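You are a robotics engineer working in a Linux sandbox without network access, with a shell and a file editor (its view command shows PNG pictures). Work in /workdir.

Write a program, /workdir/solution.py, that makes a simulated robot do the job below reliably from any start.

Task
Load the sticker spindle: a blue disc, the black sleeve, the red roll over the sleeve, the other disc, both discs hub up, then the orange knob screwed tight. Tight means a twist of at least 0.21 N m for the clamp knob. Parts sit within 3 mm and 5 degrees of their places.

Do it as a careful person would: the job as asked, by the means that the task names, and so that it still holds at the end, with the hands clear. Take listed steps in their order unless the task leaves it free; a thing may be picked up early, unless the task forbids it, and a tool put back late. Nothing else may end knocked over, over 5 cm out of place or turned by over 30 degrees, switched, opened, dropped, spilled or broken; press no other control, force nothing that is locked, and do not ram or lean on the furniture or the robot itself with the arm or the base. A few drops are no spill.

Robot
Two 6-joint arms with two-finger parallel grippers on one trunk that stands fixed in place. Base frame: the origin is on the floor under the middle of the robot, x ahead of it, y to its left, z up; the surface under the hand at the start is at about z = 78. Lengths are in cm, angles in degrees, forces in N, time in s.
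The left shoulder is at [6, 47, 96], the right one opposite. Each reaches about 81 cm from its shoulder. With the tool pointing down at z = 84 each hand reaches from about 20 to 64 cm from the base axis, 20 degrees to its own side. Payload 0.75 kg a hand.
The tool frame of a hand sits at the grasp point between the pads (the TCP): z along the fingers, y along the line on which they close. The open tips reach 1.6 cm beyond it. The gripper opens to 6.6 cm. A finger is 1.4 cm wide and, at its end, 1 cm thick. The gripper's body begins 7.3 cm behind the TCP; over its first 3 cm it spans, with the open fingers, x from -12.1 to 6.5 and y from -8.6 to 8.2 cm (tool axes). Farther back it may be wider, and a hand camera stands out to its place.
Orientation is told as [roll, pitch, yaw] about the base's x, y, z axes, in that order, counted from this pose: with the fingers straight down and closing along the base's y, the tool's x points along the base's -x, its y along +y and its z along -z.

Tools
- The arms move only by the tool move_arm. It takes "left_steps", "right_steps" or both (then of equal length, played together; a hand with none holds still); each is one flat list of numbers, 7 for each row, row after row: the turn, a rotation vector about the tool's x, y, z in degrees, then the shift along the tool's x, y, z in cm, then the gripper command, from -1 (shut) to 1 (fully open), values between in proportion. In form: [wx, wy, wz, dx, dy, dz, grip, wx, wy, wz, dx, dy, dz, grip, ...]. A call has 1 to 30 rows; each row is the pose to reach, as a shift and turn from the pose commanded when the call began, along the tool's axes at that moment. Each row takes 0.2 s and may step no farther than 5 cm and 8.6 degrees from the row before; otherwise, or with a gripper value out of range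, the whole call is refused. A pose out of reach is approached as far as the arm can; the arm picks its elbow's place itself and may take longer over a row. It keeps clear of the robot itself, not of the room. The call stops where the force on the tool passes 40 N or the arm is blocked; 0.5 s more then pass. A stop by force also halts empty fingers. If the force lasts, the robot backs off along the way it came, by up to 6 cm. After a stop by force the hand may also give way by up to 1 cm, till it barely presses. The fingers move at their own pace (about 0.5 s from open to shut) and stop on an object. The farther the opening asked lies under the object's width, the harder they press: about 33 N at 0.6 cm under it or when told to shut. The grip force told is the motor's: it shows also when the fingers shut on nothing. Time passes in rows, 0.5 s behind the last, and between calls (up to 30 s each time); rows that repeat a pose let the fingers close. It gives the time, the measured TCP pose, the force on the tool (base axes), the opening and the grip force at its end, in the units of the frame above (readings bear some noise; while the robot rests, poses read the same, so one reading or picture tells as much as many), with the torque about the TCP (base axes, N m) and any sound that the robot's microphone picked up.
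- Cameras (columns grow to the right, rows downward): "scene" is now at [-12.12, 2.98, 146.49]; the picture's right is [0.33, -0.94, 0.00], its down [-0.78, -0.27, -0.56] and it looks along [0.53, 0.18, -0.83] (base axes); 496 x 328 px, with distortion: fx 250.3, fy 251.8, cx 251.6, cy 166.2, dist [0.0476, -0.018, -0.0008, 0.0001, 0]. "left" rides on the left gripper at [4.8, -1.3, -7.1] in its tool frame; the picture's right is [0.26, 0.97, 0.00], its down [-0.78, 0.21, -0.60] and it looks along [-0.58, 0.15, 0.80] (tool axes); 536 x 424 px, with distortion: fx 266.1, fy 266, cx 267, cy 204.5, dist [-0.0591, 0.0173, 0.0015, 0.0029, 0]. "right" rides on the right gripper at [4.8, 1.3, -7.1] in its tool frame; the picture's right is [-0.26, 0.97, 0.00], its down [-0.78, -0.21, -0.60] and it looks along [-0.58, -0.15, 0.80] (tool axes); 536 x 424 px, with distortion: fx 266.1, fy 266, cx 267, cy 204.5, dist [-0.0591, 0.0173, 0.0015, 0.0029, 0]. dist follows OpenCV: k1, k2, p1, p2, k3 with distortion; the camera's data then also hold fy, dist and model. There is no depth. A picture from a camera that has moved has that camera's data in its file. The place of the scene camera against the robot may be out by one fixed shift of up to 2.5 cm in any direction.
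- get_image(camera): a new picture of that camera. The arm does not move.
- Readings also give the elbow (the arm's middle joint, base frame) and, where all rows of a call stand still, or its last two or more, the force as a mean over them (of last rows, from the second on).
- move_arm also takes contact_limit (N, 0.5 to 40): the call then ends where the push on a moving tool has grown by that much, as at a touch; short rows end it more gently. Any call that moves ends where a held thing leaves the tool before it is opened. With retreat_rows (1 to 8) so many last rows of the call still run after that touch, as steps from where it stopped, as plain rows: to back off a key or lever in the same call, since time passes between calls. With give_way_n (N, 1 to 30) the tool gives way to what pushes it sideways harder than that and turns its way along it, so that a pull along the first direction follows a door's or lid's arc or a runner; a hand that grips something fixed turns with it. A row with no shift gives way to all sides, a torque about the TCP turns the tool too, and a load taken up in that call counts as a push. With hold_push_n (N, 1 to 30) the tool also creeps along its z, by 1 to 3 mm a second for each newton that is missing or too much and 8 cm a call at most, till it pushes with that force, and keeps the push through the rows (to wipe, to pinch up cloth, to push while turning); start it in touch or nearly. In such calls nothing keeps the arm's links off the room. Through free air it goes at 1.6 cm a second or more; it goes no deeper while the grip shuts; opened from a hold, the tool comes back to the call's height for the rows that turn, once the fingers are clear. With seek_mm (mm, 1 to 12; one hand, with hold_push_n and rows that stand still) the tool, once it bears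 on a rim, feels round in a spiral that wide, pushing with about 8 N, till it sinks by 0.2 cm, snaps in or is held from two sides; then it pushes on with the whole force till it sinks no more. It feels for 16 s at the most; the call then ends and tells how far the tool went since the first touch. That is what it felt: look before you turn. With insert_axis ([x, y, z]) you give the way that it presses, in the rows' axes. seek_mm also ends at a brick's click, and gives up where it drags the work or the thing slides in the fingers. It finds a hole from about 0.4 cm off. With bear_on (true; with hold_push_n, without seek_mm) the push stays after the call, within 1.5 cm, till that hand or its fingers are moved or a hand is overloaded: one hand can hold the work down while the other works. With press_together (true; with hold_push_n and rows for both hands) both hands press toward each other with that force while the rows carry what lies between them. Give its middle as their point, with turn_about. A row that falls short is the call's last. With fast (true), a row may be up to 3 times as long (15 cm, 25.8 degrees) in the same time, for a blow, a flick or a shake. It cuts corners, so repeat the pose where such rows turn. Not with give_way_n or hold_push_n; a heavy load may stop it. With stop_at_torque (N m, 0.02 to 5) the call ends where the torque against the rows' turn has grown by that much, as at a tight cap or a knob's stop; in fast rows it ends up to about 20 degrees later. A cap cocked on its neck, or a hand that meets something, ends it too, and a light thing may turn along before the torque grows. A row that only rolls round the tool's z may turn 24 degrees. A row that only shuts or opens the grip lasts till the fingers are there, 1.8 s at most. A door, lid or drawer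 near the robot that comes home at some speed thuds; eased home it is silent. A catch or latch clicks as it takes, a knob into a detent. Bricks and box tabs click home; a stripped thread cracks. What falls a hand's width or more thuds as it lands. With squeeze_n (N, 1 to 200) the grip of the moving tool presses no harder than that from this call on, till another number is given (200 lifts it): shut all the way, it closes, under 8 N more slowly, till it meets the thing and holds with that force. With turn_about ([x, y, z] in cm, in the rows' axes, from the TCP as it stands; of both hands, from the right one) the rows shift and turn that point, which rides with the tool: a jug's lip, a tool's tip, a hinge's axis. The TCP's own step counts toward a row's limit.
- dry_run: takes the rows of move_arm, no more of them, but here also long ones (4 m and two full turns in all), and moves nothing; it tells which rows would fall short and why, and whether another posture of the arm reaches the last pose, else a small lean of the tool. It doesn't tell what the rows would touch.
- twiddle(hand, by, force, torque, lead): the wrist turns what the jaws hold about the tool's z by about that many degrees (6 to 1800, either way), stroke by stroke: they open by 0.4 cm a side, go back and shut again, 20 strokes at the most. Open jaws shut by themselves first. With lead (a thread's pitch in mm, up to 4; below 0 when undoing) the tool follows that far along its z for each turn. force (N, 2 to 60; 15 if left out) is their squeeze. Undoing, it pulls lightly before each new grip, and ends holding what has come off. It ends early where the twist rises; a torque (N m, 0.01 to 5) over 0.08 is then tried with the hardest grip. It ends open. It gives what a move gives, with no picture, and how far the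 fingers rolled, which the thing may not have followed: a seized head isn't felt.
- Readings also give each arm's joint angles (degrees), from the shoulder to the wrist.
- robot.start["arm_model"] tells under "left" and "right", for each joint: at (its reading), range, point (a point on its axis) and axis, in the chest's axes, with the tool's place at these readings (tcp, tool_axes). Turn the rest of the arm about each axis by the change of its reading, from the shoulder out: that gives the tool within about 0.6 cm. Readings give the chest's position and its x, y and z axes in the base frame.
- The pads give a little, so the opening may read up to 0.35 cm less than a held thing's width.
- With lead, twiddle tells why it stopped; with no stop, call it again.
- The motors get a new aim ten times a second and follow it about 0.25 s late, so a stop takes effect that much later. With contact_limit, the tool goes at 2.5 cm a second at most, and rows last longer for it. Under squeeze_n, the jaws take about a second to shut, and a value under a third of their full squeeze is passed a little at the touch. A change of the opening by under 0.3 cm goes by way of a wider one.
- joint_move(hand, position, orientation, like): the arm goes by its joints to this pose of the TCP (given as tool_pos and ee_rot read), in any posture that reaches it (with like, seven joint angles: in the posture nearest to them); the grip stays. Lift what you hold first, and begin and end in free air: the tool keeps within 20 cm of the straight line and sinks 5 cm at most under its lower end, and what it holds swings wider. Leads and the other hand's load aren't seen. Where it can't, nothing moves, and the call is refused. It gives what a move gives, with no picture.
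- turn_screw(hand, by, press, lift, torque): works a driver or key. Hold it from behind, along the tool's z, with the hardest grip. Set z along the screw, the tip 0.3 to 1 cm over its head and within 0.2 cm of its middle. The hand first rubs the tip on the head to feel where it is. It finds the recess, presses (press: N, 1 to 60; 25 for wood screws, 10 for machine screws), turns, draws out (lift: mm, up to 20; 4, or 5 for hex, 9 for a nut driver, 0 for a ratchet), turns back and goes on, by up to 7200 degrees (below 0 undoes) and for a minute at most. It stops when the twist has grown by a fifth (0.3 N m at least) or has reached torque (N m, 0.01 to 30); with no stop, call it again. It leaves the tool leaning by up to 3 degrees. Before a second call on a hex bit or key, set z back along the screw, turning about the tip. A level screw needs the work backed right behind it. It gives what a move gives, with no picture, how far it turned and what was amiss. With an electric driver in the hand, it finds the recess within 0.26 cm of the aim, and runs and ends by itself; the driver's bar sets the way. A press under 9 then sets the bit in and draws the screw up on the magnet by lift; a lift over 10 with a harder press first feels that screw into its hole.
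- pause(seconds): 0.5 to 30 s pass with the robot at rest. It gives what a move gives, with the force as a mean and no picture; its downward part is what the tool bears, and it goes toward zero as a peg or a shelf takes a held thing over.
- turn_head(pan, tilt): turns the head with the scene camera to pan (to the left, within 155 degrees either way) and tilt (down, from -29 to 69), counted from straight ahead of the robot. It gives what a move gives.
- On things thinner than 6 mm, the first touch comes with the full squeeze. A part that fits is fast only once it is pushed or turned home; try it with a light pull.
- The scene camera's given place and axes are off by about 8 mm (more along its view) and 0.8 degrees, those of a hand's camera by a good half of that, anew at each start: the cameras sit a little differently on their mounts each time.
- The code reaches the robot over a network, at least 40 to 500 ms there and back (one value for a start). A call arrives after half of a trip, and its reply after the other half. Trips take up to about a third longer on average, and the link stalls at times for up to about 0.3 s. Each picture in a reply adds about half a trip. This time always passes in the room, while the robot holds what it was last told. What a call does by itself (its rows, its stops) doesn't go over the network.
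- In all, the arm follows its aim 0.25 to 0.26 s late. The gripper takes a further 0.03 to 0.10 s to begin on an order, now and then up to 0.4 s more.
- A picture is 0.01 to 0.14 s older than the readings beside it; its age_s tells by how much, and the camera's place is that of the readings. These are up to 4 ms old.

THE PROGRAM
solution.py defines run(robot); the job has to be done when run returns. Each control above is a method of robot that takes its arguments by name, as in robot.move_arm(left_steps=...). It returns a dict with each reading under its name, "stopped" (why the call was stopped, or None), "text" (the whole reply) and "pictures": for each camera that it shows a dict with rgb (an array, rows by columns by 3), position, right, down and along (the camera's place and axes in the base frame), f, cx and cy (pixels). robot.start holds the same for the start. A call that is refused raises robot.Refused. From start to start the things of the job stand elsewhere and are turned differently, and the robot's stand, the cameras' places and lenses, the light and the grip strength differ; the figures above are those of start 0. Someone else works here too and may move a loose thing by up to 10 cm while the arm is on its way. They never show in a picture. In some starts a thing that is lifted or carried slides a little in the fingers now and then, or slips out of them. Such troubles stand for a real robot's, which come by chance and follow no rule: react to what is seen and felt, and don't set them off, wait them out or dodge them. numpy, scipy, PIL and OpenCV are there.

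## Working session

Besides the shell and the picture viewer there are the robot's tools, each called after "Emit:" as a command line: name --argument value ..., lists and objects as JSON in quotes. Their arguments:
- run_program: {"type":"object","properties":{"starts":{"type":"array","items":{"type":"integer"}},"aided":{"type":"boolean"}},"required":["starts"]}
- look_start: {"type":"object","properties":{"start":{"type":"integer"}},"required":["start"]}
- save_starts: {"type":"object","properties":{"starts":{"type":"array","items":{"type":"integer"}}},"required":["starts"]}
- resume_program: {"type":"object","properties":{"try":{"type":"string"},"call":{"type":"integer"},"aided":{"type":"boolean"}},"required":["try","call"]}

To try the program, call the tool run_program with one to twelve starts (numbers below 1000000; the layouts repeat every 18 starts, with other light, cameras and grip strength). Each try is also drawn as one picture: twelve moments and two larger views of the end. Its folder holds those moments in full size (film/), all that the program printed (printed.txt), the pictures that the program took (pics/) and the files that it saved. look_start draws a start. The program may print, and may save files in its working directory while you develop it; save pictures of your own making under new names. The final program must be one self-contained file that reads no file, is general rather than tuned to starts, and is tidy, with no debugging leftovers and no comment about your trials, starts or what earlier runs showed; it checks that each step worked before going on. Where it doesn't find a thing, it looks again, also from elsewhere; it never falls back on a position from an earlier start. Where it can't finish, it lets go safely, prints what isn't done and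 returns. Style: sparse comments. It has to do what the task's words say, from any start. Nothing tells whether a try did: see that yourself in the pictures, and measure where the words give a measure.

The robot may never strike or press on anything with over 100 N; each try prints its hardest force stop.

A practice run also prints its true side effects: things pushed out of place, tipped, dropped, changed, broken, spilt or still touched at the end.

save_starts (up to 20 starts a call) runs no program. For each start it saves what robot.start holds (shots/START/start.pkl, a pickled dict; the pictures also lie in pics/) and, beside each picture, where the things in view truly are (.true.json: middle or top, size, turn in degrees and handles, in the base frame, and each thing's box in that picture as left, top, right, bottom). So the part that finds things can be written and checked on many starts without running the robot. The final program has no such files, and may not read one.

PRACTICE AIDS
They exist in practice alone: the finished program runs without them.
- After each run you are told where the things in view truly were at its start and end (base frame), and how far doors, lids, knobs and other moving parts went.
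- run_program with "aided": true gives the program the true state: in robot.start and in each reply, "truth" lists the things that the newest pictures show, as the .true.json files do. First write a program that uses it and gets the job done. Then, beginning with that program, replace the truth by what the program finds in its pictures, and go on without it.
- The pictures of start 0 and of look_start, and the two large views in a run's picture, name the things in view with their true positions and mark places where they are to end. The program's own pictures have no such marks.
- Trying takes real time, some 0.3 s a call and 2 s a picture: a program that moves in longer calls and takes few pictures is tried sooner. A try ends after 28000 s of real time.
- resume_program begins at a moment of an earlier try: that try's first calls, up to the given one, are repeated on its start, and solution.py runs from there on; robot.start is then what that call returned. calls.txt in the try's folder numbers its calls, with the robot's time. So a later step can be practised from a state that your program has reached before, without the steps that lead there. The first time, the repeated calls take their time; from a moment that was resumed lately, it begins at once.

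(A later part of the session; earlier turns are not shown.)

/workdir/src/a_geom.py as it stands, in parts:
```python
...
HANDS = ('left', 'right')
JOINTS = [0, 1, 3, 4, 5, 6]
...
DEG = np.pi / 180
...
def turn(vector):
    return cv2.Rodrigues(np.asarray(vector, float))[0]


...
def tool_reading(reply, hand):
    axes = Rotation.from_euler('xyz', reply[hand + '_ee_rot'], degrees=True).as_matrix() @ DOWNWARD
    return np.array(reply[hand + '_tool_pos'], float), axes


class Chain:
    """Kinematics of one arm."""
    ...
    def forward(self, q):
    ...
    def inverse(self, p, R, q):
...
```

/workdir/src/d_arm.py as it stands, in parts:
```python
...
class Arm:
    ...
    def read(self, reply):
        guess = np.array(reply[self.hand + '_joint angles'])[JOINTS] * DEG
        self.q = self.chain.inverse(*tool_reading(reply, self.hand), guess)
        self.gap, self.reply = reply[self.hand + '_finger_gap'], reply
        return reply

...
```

Emit:
resume_program --try "010_start0" --call 225

```text
start 0: the program ran to its end; ended at 408 s after 37 calls; force stops 0; side effects: none; picture: runs/012_start0/film.png
truly, at the start (base frame, cm): guide disc middle [40.4, 24.9, 78.9], turned -178.0 degrees; core sleeve middle [47.8, -9.0, 80.2], turned 129.0 degrees; sticker roll middle [36.0, -14.3, 80.8], turned 6.0 degrees; guide disc middle [38.1, 13.0, 78.9], turned -90.0 degrees; clamp knob middle [32.7, 2.1, 78.9], turned 161.0 degrees; parcel scale tare button middle [57.6, -15.0, 84.4], slid to -0.0 (shut 0.0, open 0.2); parcel scale middle [69.5, -9.0, 97.0], turned -90.0 degrees; rubber stamp middle [66.0, -36.0, 90.9], turned -80.0 degrees
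truly, at the end (base frame, cm): guide disc middle [42.3, 2.5, 80.3], turned 147.0 degrees; sticker roll middle [42.2, 2.6, 82.6], turned 10.0 degrees; guide disc middle [42.2, 2.6, 86.5], turned -95.0 degrees; clamp knob middle [42.2, 2.5, 88.3], turned 103.0 degrees; parcel scale tare button middle [57.6, -15.0, 84.4], slid to -0.0 (shut 0.0, open 0.2); parcel scale middle [69.5, -9.0, 97.0], turned -90.0 degrees
truly, parts that move: parcel scale tare button slides from 0 (shut) to 2 (open) mm: -0 at the start, -0 to -0 on the way, -0 at the end
[1 373] hard [42.39, 2.51, 89.06] q7 93.2 gap 2.66 32.3 Tz 0.099 None {}
[3 375] more [42.39, 2.5, 89.06] q7 89.5 gap 2.66 32.3 Tz -0.124 None {}
[4 376] more [42.4, 2.5, 89.06] q7 84.2 gap 2.66 32.0 Tz -0.182 None {}
[5 377] more [42.41, 2.48, 89.05] q7 79.3 gap 2.66 32.4 Tz -0.104 None {}
[7 379] more [42.42, 2.47, 89.06] q7 74.2 gap 2.66 32.3 Tz -0.105 None {}
[8 380] more [42.43, 2.46, 89.05] q7 69.9 gap 2.66 32.1 Tz -0.282 None {}
[9 381] more [42.46, 2.43, 89.07] q7 65.1 gap 2.66 32.1 Tz -0.332 None {}
[11 382] more [42.45, 2.42, 89.08] q7 60.4 gap 2.66 32.0 Tz -0.427 None {}
[12 384] more [42.46, 2.41, 89.08] q7 55.3 gap 2.66 31.8 Tz -0.421 None {}
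[13 385] more [42.45, 2.39, 89.08] q7 50.7 gap 2.66 32.0 Tz -0.506 None {}
[15 386] more [42.4, 2.38, 89.06] q7 45.3 gap 2.66 32.6 Tz -0.392 None {}
[16 388] more [42.35, 2.37, 89.06] q7 40.0 gap 2.7 33.0 Tz -0.336 None {}
[17 389] more [42.26, 2.39, 89.07] q7 34.7 gap 2.68 32.9 Tz -0.251 None {}
[19 390] more [42.3, 2.37, 89.05] q7 29.3 gap 2.68 32.1 Tz -0.137 None {}
[20 391] more [42.24, 2.39, 89.05] q7 24.5 gap 2.64 30.8 Tz -0.205 None {}
[21 392] more [42.29, 2.37, 89.05] q7 20.4 gap 2.63 31.0 Tz -0.400 None {}
[23 394] more [42.29, 2.37, 89.05] q7 16.2 gap 2.64 31.0 Tz -0.532 None {}
[24 395] more [42.26, 2.39, 89.06] q7 10.3 gap 2.67 32.5 Tz -0.376 None {}
[25 396] more [42.28, 2.37, 89.03] q7 5.0 gap 2.68 32.8 Tz -0.306 None {}
[27 398] more [42.22, 2.44, 89.04] q7 -0.1 gap 2.68 32.3 Tz -0.197 None {}
[28 399] more [42.24, 2.42, 89.04] q7 -5.5 gap 2.64 31.5 Tz -0.198 None {}
[29 400] more [42.24, 2.42, 89.05] q7 -10.1 gap 2.64 31.1 Tz -0.314 None {}
[31 402] more [42.26, 2.4, 89.04] q7 -13.9 gap 2.65 31.3 Tz -0.501 None {}
[32 403] more [42.26, 2.42, 89.04] q7 -19.3 gap 2.71 32.5 Tz -0.449 None {}
[33 404] more [42.26, 2.43, 89.04] q7 -24.9 gap 2.71 33.2 Tz -0.346 None {}
[35 405] more [42.26, 2.45, 89.06] q7 -30.3 gap 2.71 33.2 Tz -0.256 None {}
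[36 406] more [42.26, 2.49, 89.06] q7 -35.4 gap 2.69 32.7 Tz -0.158 None {}
[37 408] open [42.31, 2.46, 89.28] q7 -36.3 gap 3.98 0.1 Tz -0.018 None {}
```

```bash
cd /workdir; python - <<'E'
import pickle
L=pickle.load(open('/workdir/runs/012_start0/log.pkl','rb'))
print(set(l.split(':')[0] for n,k,o in L for l in o['text'].split('\n')))
E
cat > dev/fr.py <<'E'
import sys,pickle,glob
exec(open('/workdir/src/a_geom.py').read())
np.set_printoptions(precision=2,suppress=True,linewidth=220)
def series(run):
    L=pickle.load(open(glob.glob(f'/workdir/runs/{run}*')[0]+'/log.pkl','rb')); st=L[0][2]; out={}
    for h in HANDS:
        K=Chain(st,h); p,R=tool_reading(st,h); q=K.inverse(p,R,np.array(st[h+'_joint angles'])[JOINTS]*DEG); c=q.copy(); S=[]
        for i,(n,k,o) in enumerate(L):
            if n=='move_arm' and h+'_steps' in k:
                rows=np.array(k[h+'_steps']).reshape(-1,7); c1=c
                for r in rows: c1=K.inverse(p+R@r[3:6],R@turn(r[:3]*DEG),c1)
                p,R=p+R@r[3:6],R@turn(r[:3]*DEG)
                q1=K.inverse(*tool_reading(o,h),np.array(o[h+'_joint angles'])[JOINTS]*DEG)
                if o['stopped']: c1=q1; p,R,_=K.forward(q1)
                S.append((i,len(rows),(c1-c)/DEG,(q1-q)/DEG,(c1-q1)/DEG,q1,o)); c,q=c1,q1
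            elif n=='get_image' and k['camera']==h and S:
                pass
        out[h]=S
    return out
if __name__=='__main__':
    for h,S in series(sys.argv[1]).items():
        print(h)
        for i,n,dc,dq,e,q,o in S[:int(sys.argv[2])]: print(i,n,'dc',dc,'dq',dq,'lead',e)
E
python dev/fr.py 009 42
```

```text
{'right_mean force', 'time_s', 'right_wrist_force', 'left_wrist_force', 'right_ft_torque', 'left_finger_gap', 'chest axes', 'left_tool_pos', 'right_grasp_force', 'right_finger_gap', "left joints allow a turn about the tool's z of", 'left_ee_rot', 'taken', 'left_ft_torque', 'left_grasp_force', 'right_joint angles', 'left_elbow', 'right_tool_pos', 'left_mean force', 'right_elbow', 'right_ee_rot', 'left_joint angles', 'chest position', 'head pan, tilt'}
left
1 11 dc [  0.53 -34.9   40.07  -0.3   -6.71 -49.83] dq [  0.43 -34.57  39.69  -0.31  -6.51 -49.67] lead [ 0.1  -0.32  0.38  0.01 -0.2  -0.16]
14 14 dc [  0.49  62.19 -74.05   0.4    8.56  -0.55] dq [  0.55  62.33 -75.04   0.32   9.21  -0.64] lead [ 0.04 -0.46  1.37  0.09 -0.85 -0.07]
16 12 dc [ 4.63  9.88 -1.05 -5.56 -5.7  61.77] dq [ 4.5   9.16 -0.17 -5.39 -6.34 61.5 ] lead [ 0.17  0.26  0.49 -0.07 -0.21  0.2 ]
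18 22 dc [  -9.63   -2.82    2.54    8.1    -1.21 -124.6 ] dq [  -9.39   -0.32    2.33    8.06   -0.91 -124.38] lead [-0.07 -2.25  0.7  -0.03 -0.52 -0.02]
20 12 dc [ 5.39 -0.46 -1.07 -4.73  2.1  62.54] dq [ 5.3  -0.54 -0.66 -4.88  1.73 62.37] lead [ 0.02 -2.16  0.3   0.12 -0.15  0.15]
22 10 dc [-17.69 -33.28  59.45  -1.86 -31.61  16.57] dq [-17.57 -33.98  59.21  -1.41 -31.39  16.44] lead [-0.09 -1.45  0.53 -0.34 -0.37  0.29]
24 8 dc [  0.54  11.83   6.8   -0.69 -16.45   0.93] dq [  0.3    9.75   6.97  -0.45 -16.46   0.93] lead [ 0.15  0.63  0.36 -0.57 -0.35  0.29]
26 2 dc [ 0.16  1.96 -0.89 -0.41 -1.21  0.11] dq [ 0.03  2.07 -0.45 -0.19 -0.88 -0.17] lead [ 0.27  0.51 -0.08 -0.8  -0.69  0.56]
27 2 dc [ 0.1  -2.1  -0.38 -0.22 -0.04  0.27] dq [ 0.03 -0.16 -0.31 -0.17 -0.32  0.25] lead [ 0.35 -1.42 -0.15 -0.84 -0.4   0.58]
28 4 dc [ 0.08  4.34  1.41 -0.18 -2.82  0.21] dq [ 0.31  2.19  1.   -0.59 -3.23  0.43] lead [ 0.12  0.73  0.26 -0.44  0.01  0.36]
29 2 dc [-0.3   0.49 -0.82  0.38  0.22 -0.37] dq [-0.09  0.61 -0.25  0.65  0.03 -0.58] lead [-0.09  0.62 -0.31 -0.71  0.19  0.58]
30 2 dc [-0.14 -2.1  -0.16 -0.4   0.19  0.4 ] dq [ 0.01 -0.03 -0.19 -0.95  0.32  1.02] lead [-0.24 -1.46 -0.28 -0.16  0.06 -0.05]
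31 3 dc [0. 0. 0. 0. 0. 0.] dq [-0.06 -0.06 -0.18  0.28  0.08 -0.28] lead [-0.18 -1.4  -0.1  -0.43 -0.02  0.23]
33 4 dc [-0.1  -5.01 -1.36  0.7   6.44 -0.75] dq [-0.06 -4.97 -1.09  0.6   6.22 -0.83] lead [-0.22 -1.44 -0.37 -0.34  0.2   0.31]
35 5 dc [ 0.   -8.08 -6.37  0.4  14.45 -0.76] dq [-0.16 -8.26 -6.33  0.53 14.52 -0.61] lead [-0.06 -1.27 -0.41 -0.47  0.13  0.17]
36 11 dc [ 17.52  37.27 -58.4    1.59  22.92 -16.7 ] dq [ 17.2   35.95 -58.99   1.16  23.11 -16.41] lead [ 0.26  0.06  0.18 -0.04 -0.07 -0.12]
38 2 dc [ 0.25 -2.08  2.78  0.1  -2.48 -0.19] dq [ 0.3  -0.02  1.59  0.03 -1.58 -0.33] lead [ 0.21 -2.    1.38  0.03 -0.97  0.02]
39 3 dc [-0.3  -0.42  2.16  0.07 -2.08  0.41] dq [-0.03 -0.09  2.68  0.17 -2.37  0.25] lead [-0.06 -2.32  0.86 -0.07 -0.68  0.18]
40 2 dc [-0.01 -0.13  1.17 -0.4  -1.36 -0.39] dq [-0.02 -0.14  1.04 -0.3  -1.31 -0.01] lead [-0.06 -2.31  0.99 -0.17 -0.74 -0.2 ]
41 3 dc [ 0.    2.35  1.08  0.4  -1.32 -0.07] dq [ 0.02 -0.07  1.63  0.2  -1.76 -0.04] lead [-0.07  0.1   0.44  0.03 -0.3  -0.22]
42 3 dc [-0.01  0.62  0.95 -0.   -1.11  0.  ] dq [ 0.02  0.23  1.24 -0.01 -1.57 -0.01] lead [-0.11  0.49  0.15  0.03  0.16 -0.22]
43 4 dc [-0.04  1.06  1.35 -0.   -1.85  0.41] dq [ 0.01  1.22  0.72  0.05 -1.43  0.35] lead [-0.16  0.33  0.78 -0.01 -0.27 -0.16]
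44 4 dc [-0.05  0.81  1.38 -0.42 -2.19 -0.37] dq [ 0.    1.11  1.   -0.09 -1.93 -0.39] lead [-0.21  0.03  1.16 -0.35 -0.53 -0.14]
45 4 dc [-0.05  0.94  1.25  0.39 -2.28  0.42] dq [-0.03  0.67  1.6   0.16 -2.46  0.22] lead [-0.23  0.3   0.81 -0.12 -0.34  0.06]
46 4 dc [-0.01  1.07  0.92 -0.41 -1.99 -0.38] dq [ 0.    0.83  1.16 -0.02 -2.2  -0.  ] lead [-0.24  0.53  0.57 -0.5  -0.13 -0.32]
47 2 dc [-0.02  0.5  -0.59 -0.14 -0.77 -0.09] dq [ 0.04  0.45 -0.21 -0.27 -0.36 -0.44] lead [-0.31  0.58  0.19 -0.37 -0.54  0.04]
49 3 dc [0. 0. 0. 0. 0. 0.] dq [-0.03  0.37 -0.27 -0.23  0.1   0.15] lead [-0.27  0.21  0.46 -0.14 -0.64 -0.11]
50 6 dc [  0.    -7.12 -12.52   0.33  18.04  -0.65] dq [ -0.11  -4.84 -11.83   0.28  17.46  -0.8 ] lead [-0.17 -2.07 -0.23 -0.09 -0.06  0.04]
51 2 dc [ 0.   -0.   -1.07  0.    1.07 -0.41] dq [-0.02 -0.05 -1.69  0.    1.65  0.  ] lead [-0.15 -2.02  0.39 -0.09 -0.63 -0.37]
52 3 dc [-0.25 -2.64  1.82  0.91  6.52  0.94] dq [-0.13 -2.92  2.27  0.57  5.4   0.44] lead [-0.27 -1.73 -0.05  0.25  0.5   0.13]
54 15 dc [ -0.62 -69.77  73.47   0.14  -3.5    0.6 ] dq [ -0.5  -71.24  73.54   0.3   -3.27   1.01] lead [-0.39 -0.27 -0.12  0.09  0.26 -0.28]
126 12 dc [ -3.62  48.92 -31.16  -0.45 -22.73  -0.52] dq [ -3.73  48.13 -30.8   -0.22 -22.17  -0.56] lead [-0.28  0.52 -0.48 -0.14 -0.3  -0.24]
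128 8 dc [  0.31   8.49   7.96  -0.   -15.62   0.  ] dq [  0.08   8.53   6.79   0.14 -15.34  -0.44] lead [-0.05  0.48  0.68 -0.28 -0.59  0.2 ]
130 2 dc [ 0.13  0.72  0.8  -0.18 -1.57  0.57] dq [ 0.04  0.68  0.94 -0.13 -1.9   0.77] lead [ 0.05  0.53  0.54 -0.34 -0.26  0.01]
131 4 dc [ 0.09  1.93  0.59 -0.06 -2.51 -0.4 ] dq [ 0.16  1.99  0.47 -0.32 -2.37  0.04] lead [-0.02  0.46  0.66 -0.08 -0.4  -0.43]
132 2 dc [-0.3   0.34  0.08  0.4  -0.42 -0.24] dq [-0.04  0.2   0.29  0.28 -0.49 -0.32] lead [-0.28  0.6   0.46  0.05 -0.33 -0.35]
133 3 dc [0. 0. 0. 0. 0. 0.] dq [-0.09 -0.03  0.16  0.3  -0.23 -0.38] lead [-0.19  0.63  0.29 -0.25 -0.1   0.04]
135 4 dc [ 0.36 -6.26 -2.61 -0.7   6.54  0.78] dq [ 0.28 -3.95 -2.1  -0.91  6.55  0.77] lead [-0.1  -1.67 -0.22 -0.04 -0.11  0.05]
137 5 dc [ 0.   -6.67 -6.58  0.08 13.34 -0.25] dq [-0.06 -6.67 -6.47  0.3  12.94 -0.3 ] lead [-0.04 -1.67 -0.33 -0.27  0.29  0.1 ]
138 6 dc [  4.12  25.66 -40.53   0.47  16.8   -0.18] dq [  4.15  23.41 -40.19   0.09  17.     0.26] lead [-0.07  0.58 -0.68  0.12  0.08 -0.34]
140 2 dc [-0.28  0.02  2.76  0.11 -2.75 -0.28] dq [-0.13  0.23  1.4   0.04 -2.15 -0.35] lead [-0.22  0.37  0.68  0.19 -0.52 -0.27]
141 3 dc [-0.03 -1.91  1.66  0.07 -1.69  0.4 ] dq [-0.03 -0.11  1.67  0.06 -1.75  0.32] lead [-0.23 -1.43  0.68  0.2  -0.46 -0.19]
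right
2 11 dc [ -2.43 -48.79  53.84  -0.27  -6.66 -52.38] dq [ -2.13 -48.52  53.66  -0.28  -6.89 -52.03] lead [-0.3  -0.27  0.18  0.01  0.23 -0.36]
5 14 dc [  3.26  59.89 -68.12   0.4   -0.56  -0.66] dq [  2.79  59.2  -67.97   0.49  -0.04  -1.11] lead [ 0.16  0.42  0.03 -0.08 -0.29  0.1 ]
7 10 dc [-10.13   8.36   2.51  15.52  -9.16 -56.75] dq [ -9.86   7.92   2.5   15.34  -9.46 -56.41] lead [-0.11  0.86  0.04  0.11  0.01 -0.25]
9 19 dc [ 19.54  -2.71   1.19 -25.83  -0.91 114.64] dq [ 19.28   0.02   0.84 -25.53  -0.86 113.91] lead [ 0.15 -1.87  0.4  -0.19 -0.03  0.48]
11 10 dc [ -9.91  -3.15   3.23  13.01  -2.57 -57.97] dq [ -9.65  -3.56   3.82  12.62  -2.91 -57.32] lead [-0.11 -1.46 -0.19  0.2   0.31 -0.17]
13 15 dc [ -3.35 -62.87  60.41   0.09  13.12  -0.1 ] dq [ -3.17 -64.11  60.08   0.31  12.65  -0.18] lead [-0.28 -0.22  0.14 -0.03  0.78 -0.09]
55 15 dc [ -8.62  58.84 -45.44  -0.34 -30.72  -0.37] dq [ -8.8   57.68 -44.13  -0.13 -29.86  -0.64] lead [-0.11  0.94 -1.17 -0.24 -0.09  0.19]
57 6 dc [  0.4    4.86   7.1   -0.11 -11.58   0.21] dq [  0.12   5.16   5.63  -0.04 -11.51   0.06] lead [ 0.17  0.64  0.29 -0.3  -0.16  0.34]
59 2 dc [ 0.22  0.67  1.04 -0.11 -1.22  0.18] dq [ 0.28  0.64  1.04 -0.07 -1.09  0.28] lead [ 0.11  0.66  0.29 -0.35 -0.29  0.24]
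60 2 dc [-0.3  -2.1  -0.   -0.05 -0.13 -0.4 ] dq [-0.26 -0.04  0.01  0.07  0.04 -0.2 ] lead [ 0.06 -1.4   0.28 -0.47 -0.46  0.04]
61 5 dc [ 0.3   4.32  1.21 -0.12 -3.83  0.4 ] dq [ 0.26  2.49  0.64 -0.35 -3.74  0.28] lead [ 0.1   0.43  0.84 -0.25 -0.55  0.16]
62 2 dc [-0.3   0.29  0.66  0.4  -0.48 -0.4 ] dq [-0.11  0.06  1.08  0.52 -0.94 -0.42] lead [-0.09  0.66  0.42 -0.36 -0.09  0.19]
63 2 dc [ 0.3 -2.1 -0.9 -0.4  0.5  0.4] dq [ 0.05 -0.05 -0.26 -0.45  0.31  0.3 ] lead [ 0.17 -1.39 -0.23 -0.32  0.1   0.29]
64 3 dc [0. 0. 0. 0. 0. 0.] dq [ 0.   -0.04 -0.01  0.1  -0.05  0.02] lead [ 0.17 -1.35 -0.21 -0.42  0.16  0.27]
66 4 dc [ 0.   -3.55 -2.04  0.3   5.67 -0.42] dq [-0.03 -3.09 -1.8   0.18  5.7  -0.24] lead [ 0.19 -1.81 -0.45 -0.3   0.12  0.1 ]
68 5 dc [-0.   -5.54 -7.92 -0.29 13.5   0.26] dq [ 0.15 -5.71 -7.91 -0.37 13.81  0.5 ] lead [ 0.04 -1.64 -0.47 -0.22 -0.19 -0.15]
69 6 dc [ 11.66  14.61 -22.01   0.26   9.06  -0.39] dq [ 11.55  12.56 -22.27   0.08   8.93  -0.39] lead [ 0.14  0.41 -0.21 -0.04 -0.06 -0.15]
71 2 dc [-0.31  0.14  2.77  0.19 -2.47 -0.02] dq [-0.01  0.18  1.76  0.04 -2.03 -0.11] lead [-0.16  0.36  0.8   0.12 -0.5  -0.07]
72 2 dc [-0.06 -2.1   0.37  0.15 -0.15  0.4 ] dq [-0.11  0.09  1.13  0.05 -0.72  0.13] lead [-0.11 -1.82  0.04  0.22  0.07  0.2 ]
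73 2 dc [ 0.3  -0.13 -0.9   0.1   0.57 -0.4 ] dq [ 0.06 -0.25  0.16  0.15  0.19 -0.18] lead [ 0.13 -1.7  -1.02  0.16  0.45 -0.01]
74 2 dc [ 0.    2.1  -0.92 -0.4   0.38  0.4 ] dq [ 0.07  0.02 -1.24 -0.33  0.71  0.12] lead [ 0.06  0.37 -0.7   0.09  0.12  0.26]
75 2 dc [-0.3   0.1   0.9   0.4  -0.5   0.01] dq [-0.    0.04 -0.02  0.   -0.33  0.27] lead [-0.23  0.43  0.22  0.48 -0.05  0.01]
76 4 dc [-0.07  0.22  1.58  0.27 -1.4  -0.4 ] dq [-0.08  0.27  1.01  0.23 -0.98 -0.11] lead [-0.23  0.38  0.78  0.52 -0.48 -0.28]
77 4 dc [ 0.    0.21  1.71  0.04 -1.78 -0.14] dq [-0.04  0.12  2.01  0.25 -2.13 -0.15] lead [-0.19  0.46  0.49  0.31 -0.13 -0.28]
78 3 dc [ 0.3   0.29  1.06 -0.4  -1.32  0.  ] dq [-0.04  0.08  1.33  0.09 -1.29 -0.52] lead [ 0.16  0.67  0.22 -0.18 -0.17  0.24]
79 3 dc [ 0.09  0.51  0.98 -0.3  -1.29  0.52] dq [ 0.18  0.57  0.87 -0.64 -1.17  0.79] lead [ 0.07  0.62  0.33  0.16 -0.28 -0.04]
80 4 dc [-0.3   0.68  1.65  0.4  -2.33 -0.4 ] dq [-0.12  0.77  1.38  0.29 -2.04 -0.24] lead [-0.11  0.53  0.6   0.27 -0.57 -0.2 ]
81 4 dc [ 0.3   0.81  1.41  0.05 -2.32 -0.03] dq [ 0.06  1.01  1.67  0.06 -2.78 -0.08] lead [ 0.13  0.34  0.34  0.26 -0.11 -0.15]
82 3 dc [-0.3   0.94  1.19 -0.   -2.13  0.4 ] dq [-0.04  0.87  0.72 -0.05 -1.41  0.22] lead [-0.13  0.4   0.8   0.31 -0.83  0.04]
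83 2 dc [ 0.3  -1.9   0.24  0.05 -0.67 -0.4 ] dq [-0.01 -0.37  0.97  0.12 -1.4  -0.33] lead [ 0.18 -1.13  0.07  0.24 -0.1  -0.04]
85 3 dc [0. 0. 0. 0. 0. 0.] dq [ 0.04 -0.06  0.08  0.03 -0.03 -0.08] lead [ 0.15 -1.07 -0.02  0.21 -0.08  0.04]
86 5 dc [-0.   -3.93 -8.39 -0.34 11.86  0.27] dq [ 0.14 -3.51 -7.12 -0.17 11.22  0.5 ] lead [ 0.01 -1.49 -1.29  0.05  0.56 -0.19]
87 2 dc [-0.   -0.18 -1.12  0.    1.3  -0.  ] dq [ 0.02 -0.07 -1.38 -0.04  1.35  0.09] lead [-0.01 -1.6  -1.02  0.08  0.51 -0.28]
88 3 dc [-0.3  -5.63  5.85  0.28  8.03 -0.25] dq [-0.07 -5.45  4.51  0.18  8.27 -0.33] lead [-0.24 -1.78  0.32  0.18  0.28 -0.2 ]
90 8 dc [ -6.42 -28.21  50.66  -0.4  -30.33   0.  ] dq [ -6.45 -28.69  50.28  -0.24 -29.81  -0.19] lead [-0.2  -1.3   0.7   0.03 -0.24 -0.01]
92 6 dc [  0.35   7.67   4.91   0.34 -10.58   0.34] dq [  0.05   5.56   5.36   0.57 -10.84  -0.08] lead [ 0.1   0.81  0.25 -0.21  0.01  0.41]
94 2 dc [ 0.04  1.38  0.51 -0.5  -1.42  0.29] dq [ 0.1   1.35  0.23 -0.31 -1.18  0.32] lead [ 0.04  0.85  0.53 -0.39 -0.22  0.37]
95 6 dc [-0.3   3.58  1.43 -0.2  -4.98 -0.38] dq [-0.23  3.61  1.61 -0.5  -5.11 -0.1 ] lead [-0.03  0.82  0.35 -0.1  -0.09  0.09]
96 2 dc [ 0.3   0.39 -0.78  0.4  -0.51  0.4 ] dq [ 0.12  0.55 -0.09  0.23 -0.27  0.38] lead [ 0.15  0.66 -0.34  0.07 -0.33  0.11]
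97 2 dc [ 0.05 -2.1  -0.14  0.07 -0.08 -0.4 ] dq [ 0.06 -0.23 -0.06  0.02 -0.31 -0.07] lead [ 0.15 -1.21 -0.43  0.12 -0.1  -0.22]
98 3 dc [0. 0. 0. 0. 0. 0.] dq [-0.05 -0.09 -0.1   0.46  0.11 -0.73] lead [ 0.19 -1.12 -0.32 -0.34 -0.2   0.51]
100 4 dc [ 0.05 -4.76 -2.02 -0.8   7.28  0.89] dq [ 0.01 -4.67 -1.67 -0.72  6.83  0.79] lead [ 0.23 -1.21 -0.67 -0.43  0.25  0.61]
```

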